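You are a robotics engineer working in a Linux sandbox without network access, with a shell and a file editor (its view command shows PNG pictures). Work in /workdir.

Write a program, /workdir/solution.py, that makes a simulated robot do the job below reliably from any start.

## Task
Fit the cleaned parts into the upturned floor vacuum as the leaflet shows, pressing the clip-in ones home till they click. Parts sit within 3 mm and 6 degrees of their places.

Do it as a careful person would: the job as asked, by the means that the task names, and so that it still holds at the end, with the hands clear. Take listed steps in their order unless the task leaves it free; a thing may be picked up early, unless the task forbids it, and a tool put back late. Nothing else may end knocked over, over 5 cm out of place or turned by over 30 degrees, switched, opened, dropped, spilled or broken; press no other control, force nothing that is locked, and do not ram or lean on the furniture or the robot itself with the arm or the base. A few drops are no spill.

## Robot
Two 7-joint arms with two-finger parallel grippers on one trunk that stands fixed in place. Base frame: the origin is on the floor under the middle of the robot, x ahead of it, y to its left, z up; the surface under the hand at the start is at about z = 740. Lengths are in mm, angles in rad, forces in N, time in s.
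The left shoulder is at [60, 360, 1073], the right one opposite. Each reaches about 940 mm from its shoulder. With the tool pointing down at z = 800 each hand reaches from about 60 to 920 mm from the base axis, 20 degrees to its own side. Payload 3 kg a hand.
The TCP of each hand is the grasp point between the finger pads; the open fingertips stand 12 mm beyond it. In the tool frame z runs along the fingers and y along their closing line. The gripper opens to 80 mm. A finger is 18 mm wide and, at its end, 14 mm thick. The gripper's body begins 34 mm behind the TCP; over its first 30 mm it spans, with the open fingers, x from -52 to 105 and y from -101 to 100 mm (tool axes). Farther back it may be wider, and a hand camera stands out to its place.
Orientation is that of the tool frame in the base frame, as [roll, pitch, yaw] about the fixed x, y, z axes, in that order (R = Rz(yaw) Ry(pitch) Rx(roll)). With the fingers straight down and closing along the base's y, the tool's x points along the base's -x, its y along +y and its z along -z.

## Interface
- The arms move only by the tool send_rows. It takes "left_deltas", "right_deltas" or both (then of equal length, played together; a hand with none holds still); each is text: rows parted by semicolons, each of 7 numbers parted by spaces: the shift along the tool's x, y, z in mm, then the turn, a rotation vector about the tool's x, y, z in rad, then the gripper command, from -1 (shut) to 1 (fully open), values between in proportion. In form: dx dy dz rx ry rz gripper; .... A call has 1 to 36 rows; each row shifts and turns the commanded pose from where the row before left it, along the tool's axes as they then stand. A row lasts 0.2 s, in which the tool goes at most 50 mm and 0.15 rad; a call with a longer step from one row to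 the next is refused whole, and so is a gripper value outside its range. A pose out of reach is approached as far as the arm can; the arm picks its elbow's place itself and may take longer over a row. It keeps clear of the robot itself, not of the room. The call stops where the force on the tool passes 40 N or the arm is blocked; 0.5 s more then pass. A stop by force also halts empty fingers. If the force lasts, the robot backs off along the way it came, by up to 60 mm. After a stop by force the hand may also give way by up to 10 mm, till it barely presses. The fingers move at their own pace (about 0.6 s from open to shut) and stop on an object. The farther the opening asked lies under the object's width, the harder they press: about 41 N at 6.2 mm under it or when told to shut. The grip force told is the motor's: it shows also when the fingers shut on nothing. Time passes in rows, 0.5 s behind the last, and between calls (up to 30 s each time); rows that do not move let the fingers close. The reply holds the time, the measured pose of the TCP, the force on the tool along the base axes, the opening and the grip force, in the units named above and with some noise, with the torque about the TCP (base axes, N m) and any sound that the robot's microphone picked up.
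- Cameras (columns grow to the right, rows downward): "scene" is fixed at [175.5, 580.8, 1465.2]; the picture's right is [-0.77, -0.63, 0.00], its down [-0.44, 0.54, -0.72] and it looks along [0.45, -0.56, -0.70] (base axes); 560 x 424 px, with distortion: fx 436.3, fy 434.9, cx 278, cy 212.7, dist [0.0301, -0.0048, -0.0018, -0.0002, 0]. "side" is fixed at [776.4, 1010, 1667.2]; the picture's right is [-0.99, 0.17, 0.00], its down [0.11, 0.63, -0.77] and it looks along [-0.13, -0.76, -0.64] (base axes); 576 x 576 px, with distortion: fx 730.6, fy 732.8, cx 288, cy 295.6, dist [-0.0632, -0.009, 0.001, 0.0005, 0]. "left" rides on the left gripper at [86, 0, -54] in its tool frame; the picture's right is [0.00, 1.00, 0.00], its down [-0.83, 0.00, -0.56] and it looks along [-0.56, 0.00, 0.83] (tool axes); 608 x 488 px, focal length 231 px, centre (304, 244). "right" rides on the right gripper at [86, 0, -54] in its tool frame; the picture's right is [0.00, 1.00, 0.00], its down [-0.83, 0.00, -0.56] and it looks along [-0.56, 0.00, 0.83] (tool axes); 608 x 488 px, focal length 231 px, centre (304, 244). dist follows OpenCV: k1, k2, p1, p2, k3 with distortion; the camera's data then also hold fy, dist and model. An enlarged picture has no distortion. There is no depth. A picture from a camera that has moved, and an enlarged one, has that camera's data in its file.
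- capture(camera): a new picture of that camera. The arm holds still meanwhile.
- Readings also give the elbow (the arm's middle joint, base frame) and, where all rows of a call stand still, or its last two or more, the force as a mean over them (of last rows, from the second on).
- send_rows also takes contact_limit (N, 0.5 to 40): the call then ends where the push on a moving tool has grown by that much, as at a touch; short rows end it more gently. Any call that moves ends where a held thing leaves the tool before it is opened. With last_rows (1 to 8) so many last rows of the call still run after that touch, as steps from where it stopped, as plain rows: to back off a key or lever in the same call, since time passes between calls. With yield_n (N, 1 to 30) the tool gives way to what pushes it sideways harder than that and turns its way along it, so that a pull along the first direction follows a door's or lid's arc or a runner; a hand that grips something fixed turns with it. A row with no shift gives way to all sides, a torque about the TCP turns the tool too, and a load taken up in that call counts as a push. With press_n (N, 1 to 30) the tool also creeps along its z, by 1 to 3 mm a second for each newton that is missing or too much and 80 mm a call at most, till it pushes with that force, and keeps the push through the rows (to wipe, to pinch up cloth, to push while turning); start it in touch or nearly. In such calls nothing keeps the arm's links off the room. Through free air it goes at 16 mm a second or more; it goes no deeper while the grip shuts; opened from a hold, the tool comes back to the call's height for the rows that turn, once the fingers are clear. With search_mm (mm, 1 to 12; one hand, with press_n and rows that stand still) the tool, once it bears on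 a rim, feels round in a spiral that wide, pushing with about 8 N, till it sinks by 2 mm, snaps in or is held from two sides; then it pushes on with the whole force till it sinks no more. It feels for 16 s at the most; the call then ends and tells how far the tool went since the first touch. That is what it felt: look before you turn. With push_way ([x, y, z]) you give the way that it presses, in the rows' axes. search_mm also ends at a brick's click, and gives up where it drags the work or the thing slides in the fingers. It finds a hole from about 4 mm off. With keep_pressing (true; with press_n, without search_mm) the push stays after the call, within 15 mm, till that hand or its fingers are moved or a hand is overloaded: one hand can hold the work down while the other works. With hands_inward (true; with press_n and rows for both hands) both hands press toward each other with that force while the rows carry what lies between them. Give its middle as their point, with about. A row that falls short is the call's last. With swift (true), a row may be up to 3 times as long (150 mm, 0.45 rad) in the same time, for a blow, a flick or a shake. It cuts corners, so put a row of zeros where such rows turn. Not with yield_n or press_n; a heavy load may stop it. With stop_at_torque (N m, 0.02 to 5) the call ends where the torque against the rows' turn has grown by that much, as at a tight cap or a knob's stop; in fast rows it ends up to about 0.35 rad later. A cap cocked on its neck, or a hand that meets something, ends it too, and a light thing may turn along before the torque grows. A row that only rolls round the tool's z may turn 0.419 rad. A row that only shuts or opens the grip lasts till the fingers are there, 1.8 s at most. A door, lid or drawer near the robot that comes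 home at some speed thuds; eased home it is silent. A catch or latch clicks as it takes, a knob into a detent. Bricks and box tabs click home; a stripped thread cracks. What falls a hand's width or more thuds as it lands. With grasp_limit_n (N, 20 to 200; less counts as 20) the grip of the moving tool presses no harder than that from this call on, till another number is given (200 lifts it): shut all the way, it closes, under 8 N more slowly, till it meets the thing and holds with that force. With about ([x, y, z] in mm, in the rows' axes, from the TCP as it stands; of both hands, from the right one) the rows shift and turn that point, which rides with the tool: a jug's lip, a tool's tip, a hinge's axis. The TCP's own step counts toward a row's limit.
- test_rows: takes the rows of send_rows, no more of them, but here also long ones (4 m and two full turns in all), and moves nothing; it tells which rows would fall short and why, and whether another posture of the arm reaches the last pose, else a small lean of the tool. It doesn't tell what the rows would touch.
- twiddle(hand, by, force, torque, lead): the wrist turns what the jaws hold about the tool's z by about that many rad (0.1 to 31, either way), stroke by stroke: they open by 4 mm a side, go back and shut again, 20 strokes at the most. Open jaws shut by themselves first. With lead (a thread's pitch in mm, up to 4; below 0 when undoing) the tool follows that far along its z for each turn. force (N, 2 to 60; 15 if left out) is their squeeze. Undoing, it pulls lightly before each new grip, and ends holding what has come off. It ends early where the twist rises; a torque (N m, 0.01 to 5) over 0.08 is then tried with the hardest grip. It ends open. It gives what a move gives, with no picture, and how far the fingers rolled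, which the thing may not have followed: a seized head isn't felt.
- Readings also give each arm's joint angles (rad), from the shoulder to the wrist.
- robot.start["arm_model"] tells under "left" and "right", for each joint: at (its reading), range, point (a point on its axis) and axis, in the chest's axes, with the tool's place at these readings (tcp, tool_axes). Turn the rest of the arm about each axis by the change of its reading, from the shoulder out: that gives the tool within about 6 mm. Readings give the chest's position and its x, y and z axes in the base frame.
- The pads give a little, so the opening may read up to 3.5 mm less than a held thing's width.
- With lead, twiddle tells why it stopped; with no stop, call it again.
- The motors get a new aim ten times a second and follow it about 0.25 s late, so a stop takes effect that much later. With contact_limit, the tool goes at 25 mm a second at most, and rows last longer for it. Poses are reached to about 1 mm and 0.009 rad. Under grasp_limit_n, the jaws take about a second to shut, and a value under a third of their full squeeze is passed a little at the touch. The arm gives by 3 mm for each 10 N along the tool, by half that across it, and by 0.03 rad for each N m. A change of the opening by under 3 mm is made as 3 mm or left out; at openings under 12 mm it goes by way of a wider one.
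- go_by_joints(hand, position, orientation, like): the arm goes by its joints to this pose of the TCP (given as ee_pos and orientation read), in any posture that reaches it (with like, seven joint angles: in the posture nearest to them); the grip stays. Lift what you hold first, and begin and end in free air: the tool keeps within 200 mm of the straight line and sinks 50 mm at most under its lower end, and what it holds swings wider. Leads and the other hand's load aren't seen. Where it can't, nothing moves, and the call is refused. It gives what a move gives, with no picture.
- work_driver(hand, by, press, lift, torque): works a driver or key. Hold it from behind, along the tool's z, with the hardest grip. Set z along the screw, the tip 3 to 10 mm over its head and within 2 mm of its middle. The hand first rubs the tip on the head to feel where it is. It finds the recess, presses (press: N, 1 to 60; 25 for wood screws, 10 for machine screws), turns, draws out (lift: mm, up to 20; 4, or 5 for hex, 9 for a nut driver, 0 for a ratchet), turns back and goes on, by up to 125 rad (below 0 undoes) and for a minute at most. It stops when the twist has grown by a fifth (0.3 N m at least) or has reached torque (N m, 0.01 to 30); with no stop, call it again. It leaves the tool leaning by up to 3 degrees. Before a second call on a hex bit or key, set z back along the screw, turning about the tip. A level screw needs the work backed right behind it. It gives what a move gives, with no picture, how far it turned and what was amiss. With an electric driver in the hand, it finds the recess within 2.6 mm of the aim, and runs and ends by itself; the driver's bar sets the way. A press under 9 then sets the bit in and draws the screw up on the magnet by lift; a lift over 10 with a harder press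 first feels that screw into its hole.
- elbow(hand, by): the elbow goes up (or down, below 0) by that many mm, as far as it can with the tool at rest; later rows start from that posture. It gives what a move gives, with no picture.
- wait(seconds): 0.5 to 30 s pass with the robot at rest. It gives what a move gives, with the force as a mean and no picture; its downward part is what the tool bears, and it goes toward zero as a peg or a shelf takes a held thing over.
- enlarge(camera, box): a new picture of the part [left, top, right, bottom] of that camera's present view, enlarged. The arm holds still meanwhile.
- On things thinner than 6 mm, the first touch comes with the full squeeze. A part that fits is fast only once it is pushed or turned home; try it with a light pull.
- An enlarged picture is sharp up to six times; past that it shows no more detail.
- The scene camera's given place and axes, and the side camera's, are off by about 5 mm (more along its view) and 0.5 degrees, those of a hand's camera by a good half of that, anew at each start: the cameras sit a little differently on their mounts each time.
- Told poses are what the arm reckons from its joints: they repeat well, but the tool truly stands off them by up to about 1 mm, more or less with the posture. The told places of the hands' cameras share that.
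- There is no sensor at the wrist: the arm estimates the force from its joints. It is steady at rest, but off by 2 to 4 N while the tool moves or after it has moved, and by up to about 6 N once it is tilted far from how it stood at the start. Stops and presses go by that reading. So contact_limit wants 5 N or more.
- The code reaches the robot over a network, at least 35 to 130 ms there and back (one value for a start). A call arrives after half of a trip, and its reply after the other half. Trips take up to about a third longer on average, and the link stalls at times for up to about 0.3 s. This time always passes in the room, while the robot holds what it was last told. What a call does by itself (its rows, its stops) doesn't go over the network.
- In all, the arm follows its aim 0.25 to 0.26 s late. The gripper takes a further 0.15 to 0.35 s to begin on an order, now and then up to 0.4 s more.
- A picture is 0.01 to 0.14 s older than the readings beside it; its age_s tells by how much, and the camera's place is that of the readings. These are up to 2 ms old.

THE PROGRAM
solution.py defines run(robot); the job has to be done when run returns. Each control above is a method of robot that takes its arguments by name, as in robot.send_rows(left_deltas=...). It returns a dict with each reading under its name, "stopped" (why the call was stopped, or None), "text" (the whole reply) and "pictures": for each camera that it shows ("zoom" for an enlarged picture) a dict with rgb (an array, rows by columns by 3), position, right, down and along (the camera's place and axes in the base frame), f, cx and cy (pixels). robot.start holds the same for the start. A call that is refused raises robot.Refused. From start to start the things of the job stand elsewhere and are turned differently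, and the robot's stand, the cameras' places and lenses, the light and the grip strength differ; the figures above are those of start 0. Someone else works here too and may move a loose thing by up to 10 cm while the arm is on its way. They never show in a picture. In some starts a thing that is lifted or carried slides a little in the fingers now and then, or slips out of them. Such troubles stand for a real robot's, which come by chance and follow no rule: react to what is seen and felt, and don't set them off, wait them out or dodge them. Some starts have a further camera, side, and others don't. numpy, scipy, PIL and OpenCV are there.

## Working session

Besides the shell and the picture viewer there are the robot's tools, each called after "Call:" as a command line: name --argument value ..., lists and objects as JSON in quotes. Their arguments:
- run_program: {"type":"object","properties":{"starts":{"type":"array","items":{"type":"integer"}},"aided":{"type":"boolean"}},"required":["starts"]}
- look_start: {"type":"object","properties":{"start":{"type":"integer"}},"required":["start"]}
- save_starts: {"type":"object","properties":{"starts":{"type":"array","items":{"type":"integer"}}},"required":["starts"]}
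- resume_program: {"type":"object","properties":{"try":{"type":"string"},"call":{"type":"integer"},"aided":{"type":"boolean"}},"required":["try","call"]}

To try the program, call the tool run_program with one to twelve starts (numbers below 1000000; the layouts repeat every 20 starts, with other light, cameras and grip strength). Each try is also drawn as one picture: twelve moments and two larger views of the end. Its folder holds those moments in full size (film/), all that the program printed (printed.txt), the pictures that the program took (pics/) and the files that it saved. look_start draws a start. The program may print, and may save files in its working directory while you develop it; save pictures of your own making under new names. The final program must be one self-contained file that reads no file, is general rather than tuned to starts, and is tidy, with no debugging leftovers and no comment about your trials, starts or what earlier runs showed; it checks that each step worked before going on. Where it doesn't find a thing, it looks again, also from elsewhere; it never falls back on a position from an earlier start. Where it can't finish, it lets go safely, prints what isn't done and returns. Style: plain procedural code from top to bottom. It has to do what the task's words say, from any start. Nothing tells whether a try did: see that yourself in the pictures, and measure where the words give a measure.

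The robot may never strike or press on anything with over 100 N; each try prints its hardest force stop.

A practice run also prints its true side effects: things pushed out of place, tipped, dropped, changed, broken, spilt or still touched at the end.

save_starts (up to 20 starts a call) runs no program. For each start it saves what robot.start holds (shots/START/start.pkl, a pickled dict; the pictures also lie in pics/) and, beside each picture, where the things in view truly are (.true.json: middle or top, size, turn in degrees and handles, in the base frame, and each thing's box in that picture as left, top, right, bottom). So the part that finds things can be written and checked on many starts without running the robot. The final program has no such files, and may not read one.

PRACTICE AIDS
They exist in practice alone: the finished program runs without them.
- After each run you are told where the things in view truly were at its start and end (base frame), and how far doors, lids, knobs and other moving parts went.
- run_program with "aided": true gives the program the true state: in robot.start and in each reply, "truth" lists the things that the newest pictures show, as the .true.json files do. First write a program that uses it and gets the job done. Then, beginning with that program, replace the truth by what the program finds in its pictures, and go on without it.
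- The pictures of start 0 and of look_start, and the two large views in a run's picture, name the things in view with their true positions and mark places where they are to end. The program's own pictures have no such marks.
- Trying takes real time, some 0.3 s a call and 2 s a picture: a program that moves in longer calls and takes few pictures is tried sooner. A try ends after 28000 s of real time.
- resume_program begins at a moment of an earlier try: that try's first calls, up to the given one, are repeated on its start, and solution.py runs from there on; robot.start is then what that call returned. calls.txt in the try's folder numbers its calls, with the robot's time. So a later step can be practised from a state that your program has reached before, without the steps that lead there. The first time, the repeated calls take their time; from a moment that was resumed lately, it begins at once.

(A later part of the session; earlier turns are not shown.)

```bash
cd /workdir; sed -n 330,640p src/f_job.py
```

```text
            return


def lower(hand, goal):
    """Goes down to a pose or till something is touched; the joints' friction alone may end the first try."""
    if "changed" in str(move(hand, goal, contact_limit=TOUCH)) and tool_of(hand)[2, 3] - goal[2, 3] > 6:
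        move(hand, goal, contact_limit=TOUCH)


def lay_down(plan, goal):
    """Lays the held part on the table. Returns whether it lies there."""
    thing, hand, grasp = plan["thing"], plan["hand"], plan["grasp"]
    load = apply(plan["held"], outline_points(thing["kind"]))
    if not travel(hand, raised(goal @ inverse(plan["held"]), 86), height_maps(thing), load) or not holding(hand, grasp):
        return False
    check_hold(plan)
    tool = goal @ inverse(plan["held"])
    lower(hand, raised(tool, -0.5))
    note("laid", thing["kind"], (tool_of(hand) - tool)[:3, 3])  #DEV
    if tool_of(hand)[2, 3] - tool[2, 3] > 10:
        S["stale"] = holding(hand, grasp)
        return False
    if goal is not thing["pose"]:
        thing.pop("astray", None)
    thing.update(pose=goal, shifted=thing.get("shifted", 0) + 1)
    return holding(hand, grasp)


def dip_roller(plan, tool, outward):
    """Leans a roller on its slot's outer wall and tips its far end down past the divider, so that it can't roll as it drops."""
    hand, along = plan["hand"], inverse(plan["held"])[0, 3]
    height = tool_of(hand)[2, 3] - tool[2, 3]
    tool = raised(shift(*(2.4 * outward)) @ tool, height)
    move(hand, tool, step=1.3)
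    slope = min(max(height - 7, 0) / (73 + abs(along)), 2.8 / max(73 - abs(along), 1))
    tip = shift(along, 0, 14) @ turn("y", -np.sign(along) * np.degrees(slope)) @ shift(-along, 0, -14)
    note("outward", (tool_of(hand) - tool)[:3, 3], S["now"][hand + "_ft_force"], "dip", np.degrees(slope))  #DEV
    plain = tool_of(hand) @ plan["held"]
    move(hand, plain @ tip @ inverse(plan["held"]), contact_limit=2 * TOUCH)


def set_brush(plan, goal):
    """A brush spins freely on its post till it has clicked, so it is turned right and pressed while it is still held."""
    hand = plan["hand"]
    if not S["snaps"] and check_hold(plan):
        askew = heading((inverse(goal) @ tool_of(hand) @ plan["held"])[:3, 0])
        note("askew", askew)  #DEV
        if abs(askew) > 1.5:
            move(hand, goal @ turn("z", -askew) @ inverse(goal) @ tool_of(hand))
    bear_down(hand, 30)


def insert(plan, goal):
    """Brings the held part down into a seat. Returns whether it is there."""
    thing, hand, grasp, kind = plan["thing"], plan["hand"], plan["grasp"], plan["thing"]["kind"]
    entry, seat = ENTRY[kind], inverse(S["chassis"]) @ goal
    outward = OUTWARD.get(kind, 0) * S["chassis"][:3, 1]
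    for _ in range(4):
        load = apply(plan["held"], outline_points(kind))
        if not travel(hand, raised(goal @ inverse(plan["held"]), entry + 28), height_maps(thing), load):
            return False
        if not holding(hand, grasp) or not check_hold(plan):
            return False
        if not follow_chassis(hand, others(thing) + pieces_at(kind, tool_of(hand) @ plan["held"])):
            S["stale"] = True
            return False
        goal = S["chassis"] @ seat
        tool = shift(*(-0.6 * outward)) @ goal @ inverse(plan["held"])
        short = shortfall(tool, grasp, height_maps(thing))
        if short > MOST_FALL[kind] + 2:
            return False
        move(hand, raised(tool, entry + 14))
        hover(hand, raised(tool, entry + 3))
        move(hand, raised(tool, short - 0.5), contact_limit=TOUCH)
        enough = min(short + 3, max(entry - 2, 2.2, short + 1.5))
        note("down", kind, "short", short, (tool_of(hand) - tool)[:3, 3], "enough", enough)  #DEV
        if holding(hand, grasp) and tool_of(hand)[2, 3] - tool[2, 3] > enough and not (S["snaps"] or kind in OUTWARD):
            enough += 2 * (bear_down(hand, 9, search_mm=4) and kind != "lid")
            note("felt", kind, (tool_of(hand) - tool)[:3, 3])  #DEV
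        if not holding(hand, grasp):
            return False
        height = tool_of(hand)[2, 3] - tool[2, 3]
        if height <= max(enough, thing.get("wrong way", 0) - 1.2) or S["snaps"]:
            if kind in OUTWARD:
                dip_roller(plan, tool, outward)
            if kind == "brush":
                set_brush(plan, goal)
            thing.pop("astray", None)
            thing["seat"] = seat
            return True
        move(hand, raised(tool_of(hand), entry + 15), contact_limit=20)
        if kind == "lid":
            # The slot for the cup's divider is hidden under the lid, so the other way round is tried next.
            plan["held"], thing["pose"] = plan["held"] @ turn("z", 180), thing["pose"] @ turn("z", 180)
            thing["wrong way"] = min(height, 6.5)
            if grasp_cost(hand, dict(grasp, pose=inverse(plan["held"])), goal, height_maps(thing), MOST_FALL[kind] + 2) > 50:
                return False
    return False


def transfer(plan):
    """Picks a part up and puts it where the plan says, or else back. Returns whether the plan was met."""
    thing, hand = plan["thing"], plan["hand"]
    if not pick(plan):
        return False
    S["snaps"] = 0
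    done = (insert if plan["seated"] else lay_down)(plan, plan["goal"])
    placed = done or holding(hand, plan["grasp"]) and lay_down(plan, thing["pose"])
    if not placed and holding(hand, plan["grasp"]):
        lower(hand, raised(tool_of(hand), S["table"] - tool_of(hand)[2, 3]))
    where = middle_of(thing["kind"], tool_of(hand) @ plan["held"])
    let_go(hand, plan["grasp"])
    if not placed or "tip" in plan:
        note("LOST", thing["kind"], where)  #DEV
        lose(thing, where)
    return done


def drag(plan):
    """Draws a part over the table under the fingertips. Returns whether the hand went all the way."""
    thing, hand = plan["thing"], plan["hand"]
    way = shift(*(plan["goal"] - thing["pose"])[:3, 3])
    set_opening(hand, 0)
    if not last_look(thing, hand, plan["grasp"], height_maps()):
        return False
    tool = thing["pose"] @ plan["grasp"]["pose"]
    if not travel(hand, raised(tool, 30)):
        return False
    move(hand, raised(tool, 1), contact_limit=TOUCH)
    bear_down(hand, 7)
    stopped = move(hand, way @ tool_of(hand), step=4, press_n=7, push_way=down_of(hand))
    note("dragged", way[:3, 3], tool_of(hand)[:3, 3] - tool[:3, 3], stopped)  #DEV
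    move(hand, raised(tool_of(hand), 50))
    thing["pose"] = way @ thing["pose"]
    return not stopped


def press_at(hand, kind, tool):
    """Presses a part down with the fingertips, harder and harder till it clicks. Returns how far it stands proud."""
    def proud():
        note("pressed", kind, tool_of(hand)[:3, 3] - tool[:3, 3], S["now"][hand + "_ft_force"], S["snaps"])  #DEV
        return tool_of(hand)[2, 3] - tool[2, 3]

    move(hand, raised(tool, ENTRY[kind] + 5))
    move(hand, raised(tool, 4), contact_limit=TOUCH)
    bear_down(hand, 10)
    if proud() > 4.5 and kind not in CLIP_IN and kind not in OUTWARD:
        bear_down(hand, 15, search_mm=3)
    for stage in range(4):
        height = proud()
        if kind not in CLIP_IN or S["snaps"] or height > 4 and stage > 1:
            return height
        move(hand, raised(tool, height + 4))
        move(hand, raised(tool, height - 1), contact_limit=TOUCH)
        if stage < 2:
            bear_down(hand, 30 if height < 4 else 15, **({"search_mm": 3} if stage or height > 4 else {}))
        else:
            note("pushed clip", kind)  #DEV
            move(hand, raised(tool_of(hand), -23 if stage == 2 else -19), step=8 if stage == 2 else 20)
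    return proud()


def go_over(presses, pose, maps):
    """Takes a hand over a part for one of these presses. Returns the tool's pose for it, or None."""
    for hand in (*both_hands(), S["active"]):
        use(hand)
        set_opening(hand, presses[0]["width"])
        for press in sorted(presses, key=lambda press: grasp_cost(hand, press, pose, maps, 20)
                            + angle_between(pose @ press["pose"], tool_of(hand)) / 90):
            if travel(hand, raised(pose @ press["pose"], 45)):
                return pose @ press["pose"]
    return None


def press_home(thing):
    """Feels whether a part lies in its seat and presses a clip-in one till it clicks. Returns whether it is home."""
    kind, pose, maps = thing["kind"], pose_of(thing), height_maps(thing)
    spots, heights = PRESSES[kind], {}
    for index in [*range(len(spots)), *range(len(spots) - 1)]:
        tool = go_over(spots[index], pose, maps) if heights.get(index, np.inf) >= 4.5 else None
        if tool is not None:
            heights[index] = press_at(S["active"], kind, tool)
            move(S["active"], raised(tool, 50))
    if heights and all(-3 < height < 4.5 for height in heights.values()) and (S["snaps"] or kind not in CLIP_IN):
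        # A part that is home shows how far the fingertips truly reach.
        S["longer"][S["active"]] += 0.4 * np.clip(min(heights.values()) - 0.6, -1.5, 1.5)
        return True
    note("NOT HOME", kind)  #DEV
    lose(thing, middle_of(kind, pose))
    return False


# ---------------------------------------------------------------- the job

def free_seats(kind):
    """The poses in which a part of this kind may end."""
    seated = [thing for thing in S["things"] if "seat" in thing]
    frames = {"chassis": S["chassis"], **{thing["kind"]: pose_of(thing) for thing in seated}}
    seats = [frames[base] @ shift(*place) @ turn("z", 360 * k / turns)
             for name, base, place, turns in STEPS if name == kind and base in frames for k in range(turns)]
    return [seat for seat in seats if all(np.linalg.norm((seat - pose_of(thing))[:3, 3]) > 5 for thing in seated)]


def workable(plans):
    """The easiest of the plans that the arm can follow from end to end, or None."""
    barred = []
    for plan in sorted(plans, key=lambda plan: plan["cost"]):
        hand, thing, grip = plan["hand"], plan["thing"], plan["grasp"]["pose"]
        tools = thing["pose"] @ grip, plan["goal"] @ grip
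        if len(barred) > 11 or any(hand == other and alike(tool, pose, 40) for tool in tools for other, pose in barred):
            continue
        use(hand)
        way = way_to(hand, [], tools[0], height_maps())
        if way and way_to(hand, way, tools[1], height_maps(thing), apply(inverse(grip), outline_points(thing["kind"]))):
            return plan
        barred.append((hand, tools[1] if way else tools[0]))
        note("out of reach", hand, six(grip @ DOWN), bool(way))  #DEV
    return None


def make_room(thing, loose):
    """A move that takes away a neighbour that keeps the hand from a part."""
    near = [other for other in loose if other is not thing and np.linalg.norm((other["pose"] - thing["pose"])[:2, 3]) < 170]
    eases = {id(other): ease_of_taking(other, height_maps(other)) + 20 * other.get("shifted", 0) for other in near}
    good_enough = min(ease_of_taking(thing, height_maps(thing, *near)) + 6, ease_of_taking(thing, height_maps(thing)) - 3)
    for other in sorted(near, key=lambda other: -eases[id(other)]):
        rest = [kept for kept in near if kept is not other]
        if ease_of_taking(thing, height_maps(thing, *rest)) <= good_enough:
            near = rest
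    helps = ease_of_taking(thing, height_maps(thing, *near)) <= good_enough < np.inf
    if not helps or any(eases[id(other)] > 39 for other in near):
        return None
    spots = free_spots(height_maps(), thing["pose"][:3, 3], 190)
    return workable([plan for other in near for plan in transfers(other, [], spots)])


def next_move(kind):
    """The next move toward a seat: straight there, to a stopover for a new grasp, or a step that makes room for the hand."""
    loose, seats = [thing for thing in S["things"] if "seat" not in thing], free_seats(kind)
    wanted = [thing for thing in loose if thing["kind"] == kind]
    wanted = [thing for thing in wanted if "astray" in thing] or wanted
    plan = workable([plan for thing in wanted for plan in transfers(thing, seats) if plan["cost"] < 16])
    plan = plan or workable([plan for thing in wanted
                             for plan in transfers(thing, seats, free_spots(height_maps(thing), thing["pose"][:3, 3]))])
    for thing in wanted:
        plan = plan or (workable(tippings(thing)) if tilt_of(kind, thing["pose"]) > 40 else make_room(thing, loose))
    return plan or workable([plan for thing in wanted for plan in drags(thing)])


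def lies_in_seat(kind):
    """A part that has ended in a free seat without being known to, now entered as seated; or None."""
    for thing in S["things"]:
        for seat in free_seats(kind) if thing["kind"] == kind and "seat" not in thing else []:
            if apart(kind, thing["pose"], seat) < 5:
                thing["seat"] = inverse(S["chassis"]) @ seat
                return thing
    return None


def fit(kind):
    """Brings one part home, looking round again whenever things aren't as expected. Returns whether it is home."""
    S["failed"], S["snaps"], pressed, idle = [], 0, 0, 0
    for _ in range(16):
        if S["stale"]:
            survey()
        thing = lies_in_seat(kind) if pressed < 2 else None
        lost = kind in S["last"] and kind in missing_kinds()
        plan = None if thing or lost or S["stale"] else next_move(kind)
        if plan:
            note("=====", plan["thing"]["kind"], plan["hand"], six(plan["grasp"]["pose"] @ DOWN), plan["goal"][:3, 3], plan["seated"], plan["cost"], "DRAG" * ("drag" in plan), "TIP" * ("tip" in plan))  #DEV
            pressed = 0
            if not (drag(plan) if "drag" in plan else transfer(plan)):
                S["failed"].append((plan["hand"], plan["grasp"]["pose"]))
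            elif plan["seated"]:
                thing = plan["thing"]
        elif not thing:
            note("NO PLAN", kind)  #DEV
            S["stale"], idle = True, idle + 1
            if idle > 3:
                break
        if thing:
            pressed += 1
            if press_home(thing):
                return True
    return False


def set_up(robot):
    S.clear()
    S.update(robot=robot, now=robot.start, opening=dict.fromkeys(HANDS, 80.0), mount=dict.fromkeys(HANDS, np.eye(4)),
             offset=dict.fromkeys(HANDS, np.eye(4)), bias=dict.fromkeys(HANDS, np.zeros(3)), longer=dict.fromkeys(HANDS, 0.0),
             balance={}, lens={}, shoulder={}, home={}, calibrated=set(), things=[], failed=[], snaps=0, surveys=0, last={},
             stale=True, table=740.0, chassis=np.eye(4), clutter=np.full(MAP_CELLS, 300, np.float32),
             leaflet=np.zeros(MAP_CELLS, bool), active="right")
    for hand in HANDS:
        joint = robot.start["arm_model"][hand]["point"][1]
        S["shoulder"][hand] = np.array(robot.start["chest position"]) + joint @ np.array(robot.start["chest axes"])
        S["home"][hand] = list(robot.start[hand + "_joint angles"])
        view = make_view(robot.start["pictures"][hand], hand, gap_of(hand))
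        S["lens"][hand] = {"f": view["f"], "centre": view["centre"], "size": np.array(view["rgb"].shape[1::-1])}
    use("left")


def run(robot):
    set_up(robot)
    done = 0
    while done < len(STEPS) and fit(STEPS[done][0]):
        done += 1
    park(S["active"])
    print("All parts are fitted." if done == len(STEPS) else "Not fitted: " + ", ".join(step[0] for step in STEPS[done:]))
```

```bash
cd /workdir; cat tmp/b1.py; cat dev/mc.py; cat dev/drop2.py; cat dev/hooks.py
```

```text
__name__='x'
exec(open('/workdir/dev/sim.py').read())
S.update(pickle.load(open('/workdir/runs/042_start216/state.pkl','rb'))); S['failed']=[]
loose=[t for t in S['things'] if 'seat' not in t]; t=next(t for t in loose if t['kind']=='caster'); b=min([u for u in loose if u is not t],key=lambda u:np.linalg.norm((u['pose']-t['pose'])[:3,3]))
print(six(t['pose']).round(),'ease',ease_of_taking(t,height_maps(t)),ease_of_taking(t,height_maps(t,b)),'brush',ease_of_taking(b,height_maps(b)))
print('drags',len(drags(t)),len(drags(b)))
H=S['clutter']; c=cells_of(middle_of('caster',t['pose'])).astype(int)
print(H[c[0]-20:c[0]+21:4,c[1]-44:c[1]+21:4].astype(int))
S['things']=[u for u in S['things'] if u is not b]
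D=drags(t); print('without brush',len(D)); 
if D: p=workable(D); print((p['goal']-t['pose'])[:3,3],p['cost'],p['hand'],six(t['pose']@p['grasp']['pose']@DOWN).round())
kind,pose,maps='caster',t['pose'],height_maps(t)
tops = [piece[piece[:, 2] > piece[:, 2].max() - 0.3] for piece in pieces_at(kind, pose)]
top = max(tops, key=lambda top: top[0, 2] - np.linalg.norm((top.mean(axis=0) - middle_of(kind, pose))[:2]) / 8)
print(top.mean(axis=0), S['back'], S['shoulder'])
from collections import Counter
def why(hand,grasp,pose):
    tool = pose @ grasp["pose"]
    if tool[2, 2] > -0.5 or abs(tool[2, 1]) > 0.65: return 'tilt'
    if shortfall(tool, grasp, maps, 5)>0: return 'fingers'
    joints, _, strain = posture(hand, tool)
    if strain==np.inf: return 'strain'
    return 'body' if headroom(maps["body"], body_points(tool, joints)) < 4 else 'ok'
print(Counter(why('right',p,pose) for p in presses_on(top.mean(axis=0),pose,0)))
print(Counter(why('right',p,pose) for p in GRASPS['caster']))
for dy in (-4,-8,-12,-16,-24): print(dy,ease_of_taking(dict(t,pose=shift(0,dy,0)@pose),maps),end='; ')
# offline: can the planner recover a dropped part?  mc.py kind[,kind] N seed [wall]
__name__='mc'
exec(open('/workdir/dev/sim.py').read())
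__name__='__main__'
import multiprocessing as mp
def com(kind):
    H=[ConvexHull(c) for _,c in SHAPES[kind]]; return sum(h.volume*h.points[h.vertices].mean(axis=0) for h in H)/sum(h.volume for h in H)
def settle(kind,pose,rng):
    P=np.vstack([c for _,c in SHAPES[kind]])-com(kind); R=pose[:3,:3].copy(); h=lambda R:-(P@R[2]).min()
    for step in (3,3,1,.3):
        for _ in range(80):
            C=[Rotation.from_rotvec(np.radians(step)*np.array([np.cos(a),np.sin(a),0])).as_matrix()@R for a in np.linspace(0,6.283,24,endpoint=False)+rng.uniform(0,.3)]
            b=min(C,key=h)
            if h(b)>=h(R)-1e-3: break
            R=b
    p=np.eye(4); p[:3,:3]=R; return shift(*middle_of(kind,pose)[:2],S['table'])@rested(kind,same_way_up(kind,p))
def setup(kind,seed,wall):
    moved=wall=='moved'; wall=wall=='wall'
    rng=np.random.default_rng(seed)
    while not scene(int(rng.integers(20))): pass
    for step in STEPS:
        t=next(t for t in S['things'] if t['kind']==step[0] and 'seat' not in t)
        if step[0]==kind and (kind not in('wheel','brush') or rng.random()<.5 or sum(u['kind']==kind and 'seat' not in u for u in S['things'])==1): break
        t['seat']=inverse(S['chassis'])@free_seats(step[0])[0]
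    tries=0; maps=height_maps(t); c0=middle_of(kind,t['pose'])
    while True:
        p=shift(*(c0+rng.normal(0,50,3)))
        p[:3,:3]=Rotation.random(random_state=int(rng.integers(1e9))).as_matrix() if rng.random()<.6 else (turn('z',rng.uniform(0,360))@resting_poses(kind)[-1])[:3,:3]
        p=settle(kind,p,rng) if not moved else shift(*(c0*[1,1,0]+apply(turn('z',rng.uniform(0,360) if rng.random()<.6 else rng.uniform(-50,50)),[rng.uniform(70,100),0,0])))@turn('z',rng.normal(0,10))@shift(*-c0*[1,1,0])@t['pose']
        tries+=1
        if tries>100: p=t['pose']; break
        pts=apply(p,np.vstack([c for _,c in SHAPES[kind]]+[outline_points(kind)*.8+.2*com(kind)]))
        raw=cv2.erode(maps['fingers'],disc(2))
        if headroom(raw,pts)<-2 or headroom(-cv2.dilate(S['mat'],disc(4)).astype(float),pts*[1,1,0])<0.5: continue
        if wall:
            way=unit((S['chassis'][:3,3]-p[:3,3])*[1,1,0]) if rng.random()<.6 else apply(turn('z',rng.uniform(0,360)),[1,0,0])
            for n in range(150):
                if headroom(raw,pts+2*(n+1)*way)<-2: break
            else: continue
            p=shift(*(2*n*way))@p
            if not S['mat'][tuple(cells_of(p[:3,3]).astype(int))]: continue
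        break
    t['pose']=p
    if tilt_of(kind,p)>12: t['astray']=True
    return t,rng
def one(a):
    kind,seed,wall=a; t,rng=setup(*a); p=t['pose']; t0=time.time()
    out=[f"{seed}:t{np.degrees(np.arccos(np.clip(p[2,2],-1,1))):.0f}r{np.linalg.norm((middle_of(kind,p)-S['chassis'][:3,3])[:2]):.0f}@{p[0,3]:.0f},{p[1,3]:.0f}"]
    S['things']=[u for u in S['things'] if u is t or u['kind']!=kind or 'seat' in u]
    for n in range(9):
        plan=next_move(kind)
        if plan is None: return False,' '.join(out+['NO'])
        if plan['seated']: return True,' '.join(out)
        u=plan['thing']; u.update(pose=plan['goal'],shifted=u.get('shifted',0)+1); u.pop('astray',None); S['active']=plan['hand']
        if 'tip' in plan or tilt_of(u['kind'],u['pose'])>12:
            u['pose']=settle(u['kind'],u['pose'],rng)
            if tilt_of(u['kind'],u['pose'])>12: u['astray']=True
        out.append('~' if 'drag' in plan else f"T{tilt_of(kind,plan['goal']):.0f}" if 'tip' in plan else '>' if u is t else 'o')
    return False,' '.join(out+['LOOP'])
if sys.argv[1:] and 'MCONLY' not in globals():
  with mp.Pool(2) as P:
    for kind in sys.argv[1].replace('_',' ').split(','):
        t0=time.time(); r=P.map(one,[(kind,int(sys.argv[3])+i,(sys.argv+[''])[4]) for i in range(int(sys.argv[2]))],1)
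        print(kind,sum(ok for ok,_ in r),'/',len(r),f'{time.time()-t0:.0f}s','; '.join(s for ok,s in r if not ok),flush=True)
# dev only: lets parts go over the chassis, to practise the recovery; goes on with the next step after a failure
_travel=travel; _dropped={}; _rng=[None]; _step=[0]
def travel(hand, goal, maps=None, load=None):
    n=_step[0]
    if _rng[0] is None: _rng[0]=np.random.default_rng(int(abs(S['robot'].start['left_ee_pos'][1])*10)+DROP_SEED)
    if load is not None and _dropped.get(n,0)<DROPS.get(n,0) and np.linalg.norm((goal-S['chassis'])[:2,3])<150:
        way=way_to(hand,[],goal,maps,load)
        if way:
            rows=rows_along(hand,way,25); T=tool_of(hand); over=[]
            for i,r in enumerate(rows):
                T=T@nudge(np.r_[r[:3],np.degrees(r[3:])])
                if np.linalg.norm((T-S['chassis'])[:2,3])<150: over.append(i)
            _dropped[n]=_dropped.get(n,0)+1
            i=max(1,int(_rng[0].choice(over+[len(rows)]))-2)
            def text(rows,grip): return ';'.join(' '.join(f'{v:.5f}' for v in (*r,grip)) for r in rows)
            g=min(1,(gap_of(hand)+14)/40-1)
            while i>30: call('send_rows',**{hand+'_deltas':text(rows[:20],-1)}); rows=rows[20:]; i-=20
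            call('send_rows',**{hand+'_deltas':text(rows[:i],-1)+';'+text((rows+[np.zeros(6)]*4)[i:i+4],g)})
            call('wait',seconds=0.5); move(hand,raised(tool_of(hand),15)); set_opening(hand,0); call('wait',seconds=1)
            note('DROPPED',STEPS[n][0],'at',tool_of(hand)[:3,3])
            return False
    return _travel(hand,goal,maps,load)
_survey=survey
def survey():
    if S['surveys']>=_limit[0]: S['stale']=False; return
    _survey()
_limit=[1]
def _run(robot):
    set_up(robot); res=[]
    for k,step in enumerate(STEPS):
        _step[0]=k; _limit[0]=S['surveys']+1
        ok=fit(step[0]); res.append(ok); note('STEP',k,step[0],ok)
    park(S['active']); print('failed steps',[k for k,ok in enumerate(res) if not ok])
DROP_SEED=1; DROPS={8:1,9:1,10:2,11:1,12:1}


# ---------------------------------------------------------------- DEV hooks
import pickle as _pickle, time as _time, re as _re, json as _json
_REC=[]; _N=[0]; _T0=_time.time()
_LOG=[]; _J=[]
def note(*a):
    if len(a)==1 and isinstance(a[0],str) and not a[0]: return
    line=' '.join(str(x) for x in [f"[{_N[0]} t{S['now']['time_s']:.0f}]", *[(str(np.round(x,1).tolist()).replace(' ','').replace('-0.0','0').replace('.0,',',') if isinstance(x,np.ndarray) else round(float(x),2) if isinstance(x,(float,np.floating)) else x) for x in a]])
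    _LOG.append(line)
    if 'robot' not in S or not hasattr(S['robot'],'send_rows'): print(line)
def six(T):
    return np.r_[T[:3,3], np.degrees(Rotation.from_matrix(T[:3,:3]).as_rotvec())]
_STD=('stopped','text','time_s','chest position','chest axes','pictures','truth')
def trace(control, arguments, reply):
    _N[0]+=1
    if control!='test_rows' and 'left_ee_pos' in reply: _J.append((_N[0],control,{k:v for k,v in reply.items() if _re.search('ee_pos|orientation|joint|elbow|gap|time_s',k)}))
    extra={k:v for k,v in reply.items() if k not in _STD and not _re.match(r'(left|right)_(ee_pos|orientation|ft_force|ft_torque|finger_gap|grasp_force|joint angles|elbow)$',k)}
    extra={k:v for k,v in extra.items() if not _re.search('mean force|joints allow|stopped in|stops so far',k)}
    if control in('capture','enlarge'): 
        if 'truth' in reply: S['truth']=reply['truth']
        return
    opts={k:v for k,v in arguments.items() if not k.endswith('_deltas')}
    hand=[h for h in HANDS if h+'_deltas' in arguments]
    if control=='test_rows':
        if 'fall short' in reply['text']: note('   test_rows:',reply['text'][:230].replace('\n',' | '))
        return
    if reply.get('stopped') or extra:
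        h=hand[0] if hand else S['active']
        note('   ',opts,(reply.get('stopped') or '').replace('the force on the tool changed by as much as was asked','TOUCH').split('; the commanded')[0],extra,'p',np.array(reply[h+'_ee_pos']),'F',np.array(reply[h+'_ft_force']),'gap',reply[h+'_finger_gap'])
def record(picture, hand, tool, gap):
    ok,buf=cv2.imencode('.png',picture['rgb'])
    _REC.append(dict({k:v for k,v in picture.items() if k!='rgb'},png=buf,hand=hand,tool=tool,gap=gap,call=_N[0],truth=S.get('truth'),
        state=_pickle.dumps({k:S.get(k) for k in ('mount','longer','bias','offset','balance','chassis','table','things','opening','active')})))
def dump():
    _pickle.dump(_REC,open('views.pkl','wb')); _pickle.dump(_J,open('joints.pkl','wb'))
    note('real seconds',_time.time()-_T0)
    open('log.txt','w').write('\n'.join(_LOG)+'\n')
    _pickle.dump({k:v for k,v in S.items() if k not in('robot','now','views','clear','search','found')},open('state.pkl','wb'))
    print('calls',_N[0],'t',round(S['now']['time_s']),'real',round(_time.time()-_T0),'MB',__import__('resource').getrusage(0).ru_maxrss//1024,'surveys',S['surveys'],{k:sum(k in l for l in _LOG) for k in ('=====','LOST','pick failed','felt','SLID','pushed clip','NO PLAN','NOT HOME','DRAG','TIP','again','MISSING','] out of reach','thud','leant','REFUSED','BY JOINTS','FLIPPED','passed its limit') if any(k in l for l in _LOG)})
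NAMES={'battery pack':'battery','battery cover':'cover','rubber roller':'rubber roller','bristle roller':'bristle roller','brush guard':'guard','dust cup':'cup','pleated filter':'filter','dust cup lid':'lid','wheel unit':'wheel','corner brush':'brush','ball caster':'caster','floor vacuum chassis':'chassis'}
MID={'battery':(0,0,10.3),'cover':(0,0,7),'rubber roller':(0,0,14),'bristle roller':(0,0,14),'guard':(0,0,6),'cup':(0,0,22),'filter':(0,0,17.5),'lid':(0,0,6.5),'wheel':(0,0,30),'brush':(8.5,0,8),'caster':(0,0,17.5),'chassis':(0,0,33-58)}
def tposes(T):
    return [(NAMES[t['name']],shift(*t['centre'])@turn('z',t['yaw'])@turn('y',t['tilt'])@shift(*(-np.array(MID[NAMES[t['name']]])))) for t in T if t['name'] in NAMES]
def describe(t):
    if 'pose' not in t: return ''
    k=t['kind']; p=t['pose']; m=middle_of(k,p); s=f"at {m.round().astype(int).tolist()} tilt {np.degrees(np.arccos(np.clip(p[2,2],-1,1))):.0f}"
    for u in S.get('truth') or []:
        if NAMES.get(u['name'])==k and (np.linalg.norm(m-u['centre'])<100 or k not in('wheel','brush')): s+=f" TRUE {[round(x) for x in u['centre']]} tilt {u['tilt']}"
    return s
def resume(robot, name, n):
    d='/workdir/runs/'+name
    R=_pickle.load(open(d+'/views.pkl','rb')); S.update(_pickle.load(open(d+'/state.pkl','rb')))
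    S.update(robot=robot, now=robot.start, stale=False, failed=[], snaps=0); S.setdefault('last',{}); S.setdefault('leaflet',np.zeros(MAP_CELLS,bool)); S.setdefault('longer',dict.fromkeys(HANDS,0.)); S.setdefault('bias',dict.fromkeys(HANDS,np.zeros(3)))
    if 'lens' not in S:
        S['lens']={}
        for h in HANDS:
            r=next(r for r in R if r['hand']==h); v=make_view(dict(r,rgb=cv2.imdecode(r['png'],1)),h,r['tool'],80)
            S['lens'][h]={"f": v["f"], "centre": v["centre"], "size": np.array(v["rgb"].shape[1::-1]),"on_tool": inverse(r['tool']) @ v["told"]}
    r=min(R,key=lambda r:abs(r['call']-n)); S.update(_pickle.loads(r['state'])); S['active']=r['hand']; _N[0]=n
    S['opening']={h:(0. if S['now'][h+'_grasp_force']>10 else gap_of(h)) for h in HANDS}
def steps_from(k):
    while k<len(STEPS) and fit(STEPS[k][0]): k+=1
    park(S['active']); print('done',k)
_run=run
def run(robot):
    import builtins, traceback
    global _LOG
    try: _run(robot)
    except Exception: print(traceback.format_exc())
    finally: dump()
```

```bash
cd /workdir; cat src/c_find.py
```

```text
# ---------------------------------------------------------------- finding things in a plan of the table

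CELL, MAP_CORNER, MAP_CELLS = 2.0, np.array([100.0, -760.0]), (530, 760)
PLAN = np.stack(np.indices(MAP_CELLS), axis=-1) * CELL + MAP_CORNER
LEAFLET_DEPTH, LEAFLET_HEIGHT = 193, 265


def cells_of(points):
    return (points[..., :2] - MAP_CORNER) / CELL


def disc(radius):
    return cv2.getStructuringElement(cv2.MORPH_ELLIPSE, (2 * int(round(radius / CELL)) + 1,) * 2)


def lay_flat(view, image, z):
    """An image of the view as it falls on the level z of the plan."""
    lens = np.array([[view["f"], 0, view["centre"][0]], [0, view["f"], view["centre"][1]], [0, 0, 1]])
    level = np.array([[0, CELL, MAP_CORNER[0]], [CELL, 0, MAP_CORNER[1]], [0, 0, z], [0, 0, 1]])
    return cv2.warpPerspective(image, lens @ inverse(camera_of(view))[:3] @ level, MAP_CELLS[::-1],
                               flags=cv2.INTER_LINEAR | cv2.WARP_INVERSE_MAP)


def plan_of(views, images, z, hiding=()):
    """The mean of the views' images on the level z; steep views count most."""
    total, weights = np.zeros((2, *MAP_CELLS), np.float32)
    for view, image in zip(views, images):
        eye = camera_of(view)[:3, 3]
        slant = np.hypot(PLAN[:, :1, 0] - eye[0], PLAN[:1, :, 1] - eye[1]) / max(eye[2] - z, 1)
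        weight = lay_flat(view, open_pixels(view, hiding).astype(np.float32), z) * ramp(slant, 1.6, 0.3).astype(np.float32) ** 2
        total += weight * lay_flat(view, image, z)
        weights += weight
    return total / (weights + 0.01)


def colour_plan(views, colour, z, hiding=()):
    return plan_of(views, (share_of(view, colour) for view in views), z, hiding)


def largest_patch(mask):
    _, labels, stats, _ = cv2.connectedComponentsWithStats(mask.astype(np.uint8))
    return labels == 1 + np.argmax(stats[1:, cv2.CC_STAT_AREA]) if len(stats) > 1 else labels > 0


def find_mat(views):
    seen = cv2.morphologyEx((colour_plan(views, "mat", S["table"]) > 0.5).astype(np.uint8), cv2.MORPH_OPEN, disc(8))
    seen = seen & largest_patch(cv2.dilate(seen, disc(50)))
    mat = np.zeros(MAP_CELLS, np.uint8)
    if seen.any():
        fill(mat, np.argwhere(seen)[:, ::-1], 1)
    return mat


def facing(views, point, count, hiding=()):
    """The views that show a point best."""
    rated = []
    for view in views:
        camera = camera_of(view)
        if sample(open_pixels(view, hiding), project(view, [[point]]))[0, 0]:
            rated.append((np.linalg.norm((point - camera[:3, 3]) * [2, 2, 1]), view))
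    return [view for _, view in sorted(rated, key=lambda entry: entry[0])[:count]]


def find_chassis(views):
    """The chassis' pose from its round grey deck and the pattern of its pockets, or None."""
    z = S["table"] + DECK_HEIGHT
    radius = np.hypot(*(np.indices((161, 161)) - 80)) * CELL
    inside, outside = abs(radius - CHASSIS_RADIUS + 10) < 7, abs(radius - CHASSIS_RADIUS - 12) < 7
    score = cv2.filter2D(colour_plan(views, "white", z), -1, inside / inside.sum() - outside / outside.sum()) * S["mat"]
    centre = shift(*PLAN.reshape(-1, 2)[np.argmax(score)], z)
    light = plan_of(views, [view["light"] for view in views], z)
    points, ways = chassis_edges()

    def contrast(pose):
        deck, off = (sample(light, cells_of(apply(pose, points + side * ways))[None, :, ::-1]) for side in (-3, 3))
        return -np.mean(np.clip(deck - off, -0.3, 0.3))

    views = facing(views, centre[:3, 3], 5)
    guesses = sorted((centre @ turn("z", yaw) for yaw in range(0, 360, 2)), key=contrast)
    other = next(pose for pose in guesses if angle_between(pose, guesses[0]) > 20)
    fits = [fit_pose(views, "chassis", pose, [6, 6, 6, .01, .01, 4], (7, 5, 3)) for pose in (guesses[0], other)]
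    note("chassis found", score.max(), [(round(contrast(p), 3), round(s, 2)) for p, s, _ in fits])  #DEV
    pose, support, _ = max(fits, key=lambda fit: fit[1])
    return pose if score.max() > 0.4 and support > 0.35 else None


def top_view(kind, pose):
    """A part seen from above: for each of its colours a template of the cells in that colour, and its usual height."""
    colours = sorted({colour for colour, _ in SHAPES[kind]} - {"steel"})
    pieces = sorted(zip(pieces_at(kind, pose), SHAPES[kind]), key=lambda entry: entry[0][:, 2].max())
    half = int(max(np.linalg.norm(corners[:, :2], axis=1).max() for corners, _ in pieces) / CELL) + 8
    labels, heights = np.zeros((2, 8 * half + 4, 8 * half + 4), np.float32)
    for corners, (colour, _) in pieces:
        pixels = corners[:, 1::-1] / CELL * 4 + 4 * half + 1.5
        fill(labels, pixels, colours.index(colour) + 1 if colour in colours else -1)
        fill(heights, pixels, float(corners[:, 2].max()))
    whole, *shares = (cv2.resize(mask.astype(np.float32), (2 * half + 1,) * 2, interpolation=cv2.INTER_AREA)
                      for mask in [labels != 0] + [labels == index + 1 for index in range(len(colours))])
    ring = cv2.dilate(whole, disc(12)) - cv2.dilate(whole, disc(2))
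    weights = np.sqrt([share.sum() for share in shares])
    return ({colour: (share / share.sum() - ring / ring.sum()) * weight / weights.sum()
             for colour, share, weight in zip(colours, shares, weights) if weight > 1}, np.median(heights[labels != 0]))


def guesses_for(views, kind, rest, region):
    """The poses in a region of the plan at which a part, resting so on the table, matches the colours best."""
    (templates, height), floor, hiding = top_view(kind, rest), S["table"], chassis_pieces()
    rows, columns = (slice(max(cells.min() - 50, 0), cells.max() + 50) for cells in np.nonzero(region))
    plans = {colour: colour_plan(views, colour, floor + height - 2, hiding)[rows, columns] for colour in templates}
    yaws = np.arange(0, 360, 10)
    scores = np.array([sum(cv2.filter2D(plans[colour], -1, template, borderType=cv2.BORDER_CONSTANT)
                           for colour, template in top_view(kind, turn("z", yaw) @ rest)[0].items() if colour in plans)
                       for yaw in yaws])
    best, places, poses = scores.max(axis=0) * region[rows, columns], PLAN[rows, columns], []
    while len(poses) < 6 and best.max() > 0.2:
        row, column = np.unravel_index(np.argmax(best), best.shape)
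        poses.append(shift(*places[row, column], floor) @ turn("z", yaws[np.argmax(scores[:, row, column])]) @ rest)
        best[np.linalg.norm(places - places[row, column], axis=2) < 40] = 0
    return poses


def explained(view, colour):
    """How far the chassis and the parts seated in it account for a colour at each pixel."""
    plain, mask = colour in ("black", "white"), np.zeros(view["light"].shape, np.float32)
    layers = [(plain, lathe((CHASSIS_RADIUS, -DECK_HEIGHT), (CHASSIS_RADIUS, 0))),
              (colour == "white", lathe((CHASSIS_RADIUS, 0)))]
    layers += [(plain, LABEL)] + [(plain, block(x, y, length, width, 0, 0)) for x, y, length, width, _, _ in POCKETS]
    seated = [(name == colour, apply(thing["seat"], corners).clip([-np.inf, -np.inf, 0]))
              for thing in S["things"] if "seat" in thing for name, corners in SHAPES[thing["kind"]]]
    for shows, corners in layers + sorted(seated, key=lambda layer: layer[1][:, 2].max()):
        fill(mask, project(view, apply(S["chassis"], corners)), float(shows))
    deck = mask * share_of(view, "white") * view["open"] > 0.5
    mask = cv2.dilate(mask, np.ones((5, 5)))
    if colour == "white" and deck.any():
        # The white parts are a little warmer than the deck, but not than its label.
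        warmth = cv2.GaussianBlur(view["chroma"][..., 0] - view["chroma"][..., 1], (0, 0), 1)
        mask *= np.maximum(ramp(warmth - np.median(warmth[deck]), 0.045, 0.015), silhouette(view, [apply(S["chassis"], LABEL)]))
    return mask


def unexplained(view, colour, doubt):
    """The share of a colour, cut down to `doubt` where the chassis accounts for it."""
    if colour not in view.setdefault("explained", {}):
        view["explained"][colour] = np.uint8(255 * explained(view, colour))
    return share_of(view, colour) * (1 - view["explained"][colour] * np.float32((1 - doubt) / 255))


def own_colours(view, kind):
    return np.max([share_of(view, colour) for colour, _ in SHAPES[kind] if colour != "steel"], axis=0)


def likeness(view, kind, pose, hiding=()):
    """How far a part's colours fill its silhouette and end there: up to 1, or None if it is out of sight."""
    mask, shown = silhouette(view, pieces_at(kind, pose)), open_pixels(view, hiding) > 0
    if np.sum(shown & (mask > 0)) <= 0.3 * mask.sum() or mask.sum() < 30:
        return None
    distance = cv2.distanceTransform(1 - mask, cv2.DIST_L2, 3) / pixels_per_mm(view, pose[:3, 3])
    ring = shown & (distance > 2.5) & (distance < 9)
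    rated = []
    for colour in {colour for colour, _ in SHAPES[kind]} - {"steel"}:
        area = shown & (silhouette(view, [apply(pose, corners) for name, corners in SHAPES[kind] if name == colour]) > 0)
        rated.append(share_of(view, colour)[area].mean() if area.any() else 1.0)
    colours = [colour for colour in (*HUES, "black", "white") if colour in dict(SHAPES[kind])]
    own = np.max([unexplained(view, colour, 0.35) for colour in colours], axis=0)
    telling = unexplained(view, colours[0], 0)
    return float((own[shown & (mask > 0)].mean() - telling[ring].sum() / max(ring.sum(), 1)) * ramp(min(rated), -0.1, 0.1))


def middle_of(kind, pose):
    return apply(pose, [0, 0, max(corners[:, 2].max() for _, corners in SHAPES[kind]) / 2])


def overturned(kind, pose):
    return pose @ shift(*(2 * middle_of(kind, np.eye(4)))) @ turn("x", 180)


def right_way_round(view, kind, pose):
    """Tells the cup's ends by its divider, the filter's sides by its pleats, and undersides by their slot or socket."""
    def light(xs, ys, z):
        grid = np.dstack([*np.meshgrid(xs, ys), np.full((len(ys), len(xs)), z)])
        return sample(view["light"], project(view, apply(pose, grid)))

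    def ridge(x, z=44, sign=1):
        profile = sign * np.median(light(x + np.arange(-7, 7.1, 0.5), np.arange(-18, 19, 2), z), axis=0)
        return np.max(profile[8:-8] - np.maximum(profile[:-16], profile[16:]))

    if kind == "cup" and ridge(-13.6) > ridge(13.6):
        return pose @ turn("z", 180)
    if kind == "filter":
        top = light(np.arange(-12, 12, 0.5), np.arange(-12, 12, 0.5), 35)
        if np.abs(np.diff(top.mean(axis=1))).mean() > np.abs(np.diff(top.mean(axis=0))).mean():
            return pose @ turn("z", 90)
    if kind == "lid" and abs(pose[2, 2]) > 0.7:
        if (max(ridge(x, 12.8 * (pose[2, 2] > 0), -1) for x in (-13.6, 13.6)) > 0.13) == (pose[2, 2] > 0):
            return overturned(kind, pose)
    if kind == "brush" and abs(pose[2, 2]) > 0.7:
        middle, rim = (light(span, span, 16 * (pose[2, 2] > 0)) for span in (np.arange(-2, 2.1), np.array([-4.6, 4.6])))
        S["socket"] = np.median(rim) - np.median(middle)  #DEV
        if (np.median(rim) - np.median(middle) > 0.35) == (pose[2, 2] > 0):
            return overturned(kind, pose)
    return pose


def refined(views, kind, pose, astray=False):
    """A resting part's pose, made exact on the views, and how sure it is that the part is there."""
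    poses, hiding = [pose], [] if astray else chassis_pieces()
    if kind in ("wheel", "caster") and abs(pose[2, 2]) < 0.5 and not astray:
        middle = 32 if kind == "wheel" else 19.5
        poses.append(pose @ shift(z=middle) @ turn("x", 180) @ shift(z=-middle))
    if kind in ("cover", "guard") and kind in S["last"] and abs(pose[2, 2]) > 0.9:
        poses.append(overturned(kind, pose))
    poses = [fit_pose(views, kind, pose, [6, 6, .01, .01, .01, 8], (7, 5, 3), hiding)[0] for pose in poses]
    fits = [judged(views, kind, pose, [3, 3, .1, .01, .01, 3], astray) for pose in poses]
    note(*(("ways", kind, [(round(f[0][2, 2]), round(float(f[1]), 2)) for f in fits]) if kind in ("cover", "guard") and len(fits) > 1 and max(f[1] for f in fits) > 0.15 else ("",)))  #DEV
    return max(fits, key=lambda fit: fit[1])


def judged(views, kind, pose, slack, astray):
    """The last fit of a pose, and its rating. A part that is astray may lie on the chassis, which hides some edges."""
    hiding = [] if astray else chassis_pieces()
    pose, support, weakest = fit_pose(views, kind, right_way_round(views[0], kind, pose), slack, (3, 2, 1.2), hiding)
    rated = [value for value in (likeness(view, kind, pose, hiding) for view in views) if value is not None]
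    return pose, np.mean(rated or [0]) * (0.75 * support if astray else np.sqrt(support * weakest))


def sightings(views, kind, region):
    """Poses at which the views may show a part of this kind resting on the table."""
    found, region = [], region & (1 - footprint(chassis_pieces(), 4)) & ~S["leaflet"]
    for rest in resting_poses(kind) if region.any() else ():
        for pose in guesses_for(views, kind, rest, region):
            near = facing(views, middle_of(kind, pose), 4, chassis_pieces())
            if near:
                pose, sure = refined(near, kind, pose)
                found.append({"kind": kind, "pose": pose, "sure": sure})
    return found


VOXEL, VOXELS = 3.0, np.array([110, 110, 50])


def evidence(view, colour, grid):
    """For points in space: positive where the view shows a colour that nothing known explains, negative where another."""
    loose = [apply(thing["pose"], corners) for thing in S["things"] if "seat" not in thing
             for name, corners in SHAPES[thing["kind"]] if name == colour]
    shown = (unexplained(view, colour, 0.6) - 0.5) * open_pixels(view, loose) * (colour != "steel")
    return (sample(shown, project(view, grid)) * ~under_deck(view, grid)).ravel()


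def surface_of(kind, ways, random):
    """Points on a part's surface, their colours, and how much of each is seen from each of these ways."""
    hulls = [ConvexHull(corners) for _, corners in SHAPES[kind]]
    triangles = np.vstack([hull.points[hull.simplices] for hull in hulls])
    normals = np.vstack([hull.equations[:, :3] for hull in hulls])
    colours = np.concatenate([[colour] * len(hull.simplices) for (colour, _), hull in zip(SHAPES[kind], hulls)])
    areas = np.linalg.norm(np.cross(triangles[:, 1] - triangles[:, 0], triangles[:, 2] - triangles[:, 0]), axis=1)
    chosen = np.searchsorted(np.cumsum(areas), np.linspace(0, areas.sum(), 240, endpoint=False))
    points = np.einsum("ij,ijk->ik", random.dirichlet([1, 1, 1], len(chosen)), triangles[chosen])
    seen = np.clip(ways @ normals[chosen].T, 0, None)
    for distance in (0.5, 3, 7, 12, 18, 26, 36):
        for hull in hulls:
            seen *= np.max((points + distance * ways[:, None]) @ hull.equations[:, :3].T + hull.equations[:, 3], axis=2) > -0.01
    keep = seen.max(axis=0) > 0
    return points[keep], colours[chosen][keep], np.float32(seen[:, keep] / seen.sum(axis=1).mean())


def same_way_up(kind, pose):
    """Of the poses that look alike, the one that the grasps are made for."""
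    if kind in ("wheel", "caster"):
        return min((pose @ turn("z", yaw) for yaw in range(0, 360, 180 if kind == "wheel" else 3)), key=lambda pose: pose[2, 0])
    rolls = range(0, 360, 90) if "roller" in kind else [0]
    return max((pose @ shift(z=14) @ turn("x", roll) @ shift(z=-14) for roll in rolls), key=lambda pose: pose[2, 2])


def tumbled_guesses(views, kind, near, ground):
    """The poses near a point, turned any way, at which a part rests on the ground and best covers its colours in the views."""
    random, middle = np.random.default_rng(0), middle_of(kind, np.eye(4))
    corner = np.r_[near[:2] - VOXEL * VOXELS[:2] / 2, S["table"] - 6]
    grid = corner + VOXEL * np.stack(np.indices(VOXELS), axis=-1).reshape(-1, VOXELS[2], 3)
    heights = (grid[..., 2] - sample(cv2.erode(ground, disc(4)), cells_of(grid)[..., ::-1])).ravel()
    ways = Rotation.random(200, 0).as_matrix()[:, 2]
    points, colours, seen = surface_of(kind, ways, random)
    names, which = np.unique(colours, return_inverse=True)
    solids = np.array([[evidence(view, colour, grid) for colour in names] for view in views])

    def score(turns, places):
        cells = np.round(((points - middle) @ turns.transpose(0, 2, 1) + places[:, None] - corner) / VOXEL).astype(int)
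        cells = np.ravel_multi_index(np.moveaxis(cells, -1, 0), VOXELS, "clip")
        total = 0.01 * turns[:, 2, 2] - 0.01 * np.clip(abs(heights[cells].min(axis=1) - 2) - 3, 0, None)
        for view, solid in zip(views, solids):
            toward = np.einsum("ij,ijk->ik", camera_of(view)[:3, 3] - places, turns)
            total += np.sum(seen[np.argmax(toward @ ways.T, axis=1)] * solid[which, cells], axis=1) / len(views)
        return total

    odds = np.exp(16 * solids.max(axis=1).mean(axis=0, dtype=float)) * (heights > 2) * (heights < 40) + 1e-9
    places = grid.reshape(-1, 3)[random.choice(len(odds), 20000, p=odds / odds.sum())]
    angles = random.uniform(-np.pi, np.pi, (20000, 3)) * np.where(random.random((20000, 1)) < 0.3, [0.1, 0.1, 1], 1)
    turns = Rotation.from_euler("xyz", angles).as_matrix()
    best = np.argsort(-score(turns, places))[:200]
    turns, places = turns[best], places[best]
    for spread in np.geomspace(7, 0.6, 40):
        steps = random.normal(size=(8, 200, 6)) * spread * (np.arange(8) > 0)[:, None, None]
        turns = Rotation.from_rotvec(steps[..., 3:].reshape(-1, 3) / 25).as_matrix().reshape(8, 200, 3, 3) @ turns
        places = places + steps[..., :3]
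        best = score(turns.reshape(-1, 3, 3), places.reshape(-1, 3)).reshape(8, 200).argmax(axis=0), np.arange(200)
        turns, places = turns[best], places[best]
    S["search"] = score, turns, places  #DEV
    poses = []
    for index in np.argsort(-score(turns, places)):
        pose = shift(*places[index])
        pose[:3, :3] = turns[index]
        pose = same_way_up(kind, pose @ shift(*-middle))
        if len(poses) < 10 and all(apart(kind, pose, other) > 10 for other in poses):
            poses.append(pose)
    return poses


def apart(kind, a, b):
    """The farthest that any corner of a part lies apart between two poses."""
    return np.linalg.norm(np.vstack(pieces_at(kind, a)) - np.vstack(pieces_at(kind, b)), axis=1).max()


def tumbled_sightings(views, kind, guesses):
    """Poses at which the views may show a part that doesn't rest on the table in its usual way."""
    found = []
    for pose in guesses:
        pose = fit_pose(views, kind, pose, [5, 5, 5, 8, 8, 8], (7, 5, 3))[0]
        pose, sure = judged(views, kind, pose, [2, 2, 2, 3, 3, 3], True)
        likely = kind in ("wheel", "caster", "brush") or pose[2, 2] > 0
        found.append({"kind": kind, "pose": same_way_up(kind, pose), "sure": sure * (1 if likely else 0.8), "astray": True})
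    return found


def footprint(pieces, margin=0):
    mask = np.zeros(MAP_CELLS, np.uint8)
    for piece in pieces:
        fill(mask, cells_of(piece)[:, ::-1], 1)
    return cv2.dilate(mask, disc(margin))


def table_pixels(view, tops):
    """1 where the line of sight reaches the mat, a known thing, or a wide smooth stretch of a neighbouring table."""
    chroma = cv2.blur(view["chroma"], (3, 3))
    smooth = np.hypot(*np.gradient(cv2.GaussianBlur(view["light"], (0, 0), 0.6))) < 0.016
    free = cv2.morphologyEx((share_of(view, "mat") > 0.5).astype(np.uint8), cv2.MORPH_OPEN, np.ones((3, 3)))
    for colour, corners in tops:
        off = np.linalg.norm(chroma - colour, axis=2) / (0.05 + 0.25 * np.linalg.norm(colour))
        top = (smooth | (np.linalg.norm(colour) > 0.2)) & (off < 1) & silhouette(view, [corners])
        _, labels, stats, _ = cv2.connectedComponentsWithStats(cv2.morphologyEx(top, cv2.MORPH_OPEN, disc(8)))
        free |= (labels > 0) & (stats[labels, cv2.CC_STAT_AREA] > 2500)
    for thing in S["things"]:
        shown = silhouette(view, pieces_at(thing["kind"], pose_of(thing)))
        free |= cv2.dilate(shown if "seat" in thing else shown & (own_colours(view, thing["kind"]) > 0.2), np.ones((5, 5)))
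    return (free | silhouette(view, chassis_pieces())) & view["open"]


def add_leaflet(heights):
    """The widest hidden patch of the mat is the leaflet, which leans back from its foot."""
    patch = PLAN[largest_patch(cv2.morphologyEx((heights > 0) & cv2.erode(S["mat"], disc(12)), cv2.MORPH_OPEN, disc(24)))]
    if len(patch) < 2000:
        return
    edge = np.array([(patch[patch[:, 1] == y, 0].min(), y) for y in np.unique(patch[:, 1])])
    ways = [turn("z", yaw)[:2, :2] for yaw in np.arange(-30, 30.1, 0.5)]
    way = min(ways, key=lambda way: np.subtract(*np.percentile(edge @ way[:, 0], [55, 10])))
    depth, across = (edge @ way).T
    foot = np.percentile(depth, 25)
    low, high = np.percentile(across[depth < foot + 20], [0, 100])
    depth, across = np.moveaxis(PLAN @ way, -1, 0)
    behind = (depth > foot - 10) & (across > low - 10) & (across < high + 10)
    heights[behind] = LEAFLET_HEIGHT * ramp(depth[behind], foot - 4, foot - 4 + LEAFLET_DEPTH)
    S["leaflet"] = behind & (depth > foot + 10) & (across > low) & (across < high)
    note("leaflet", foot, low, high, heading(way[:, 0]))  #DEV


def map_clutter(views):
    """The height of all else on the tables: each column of the plan is solid up to the first free line of sight."""
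    (front, right), (back, left) = PLAN[S["mat"] > 0].min(axis=0), PLAN[S["mat"] > 0].max(axis=0)
    S["front"], S["back"] = front, back
    chroma = np.dstack([plan_of(views, [view["chroma"][..., k] for view in views], S["table"]) for k in (0, 1)])
    tops = []
    for edge, side in ((right, -1), (left, 1)):
        inward, beyond = PLAN[..., 0] - front, side * (PLAN[..., 1] - edge)
        border = (np.minimum(inward, beyond) > 8) & (np.minimum(inward, beyond) < 22) & (np.maximum(inward, beyond) < 300)
        corners = block((front + back) / 2, edge + side * 200, back - front, 410, S["table"], S["table"])
        tops += [(np.median(chroma[border], axis=0), corners)] if border.any() else []
    clear = [255 * table_pixels(view, tops) for view in views]
    S['clear'] = clear  #DEV
    heights, solid = np.zeros(MAP_CELLS, np.float32), np.ones(MAP_CELLS, bool)
    for level in range(0, 280, 8):
        for view, free in zip(views, clear):
            solid &= lay_flat(view, free, S["table"] + level) < 200
        heights[solid] = level + 8
    heights = cv2.morphologyEx(heights, cv2.MORPH_OPEN, disc(6))
    heights[PLAN[..., 0] < front + 16] = 0
    add_leaflet(heights)
    heights[PLAN[..., 0] > back] = 700
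    return heights
```

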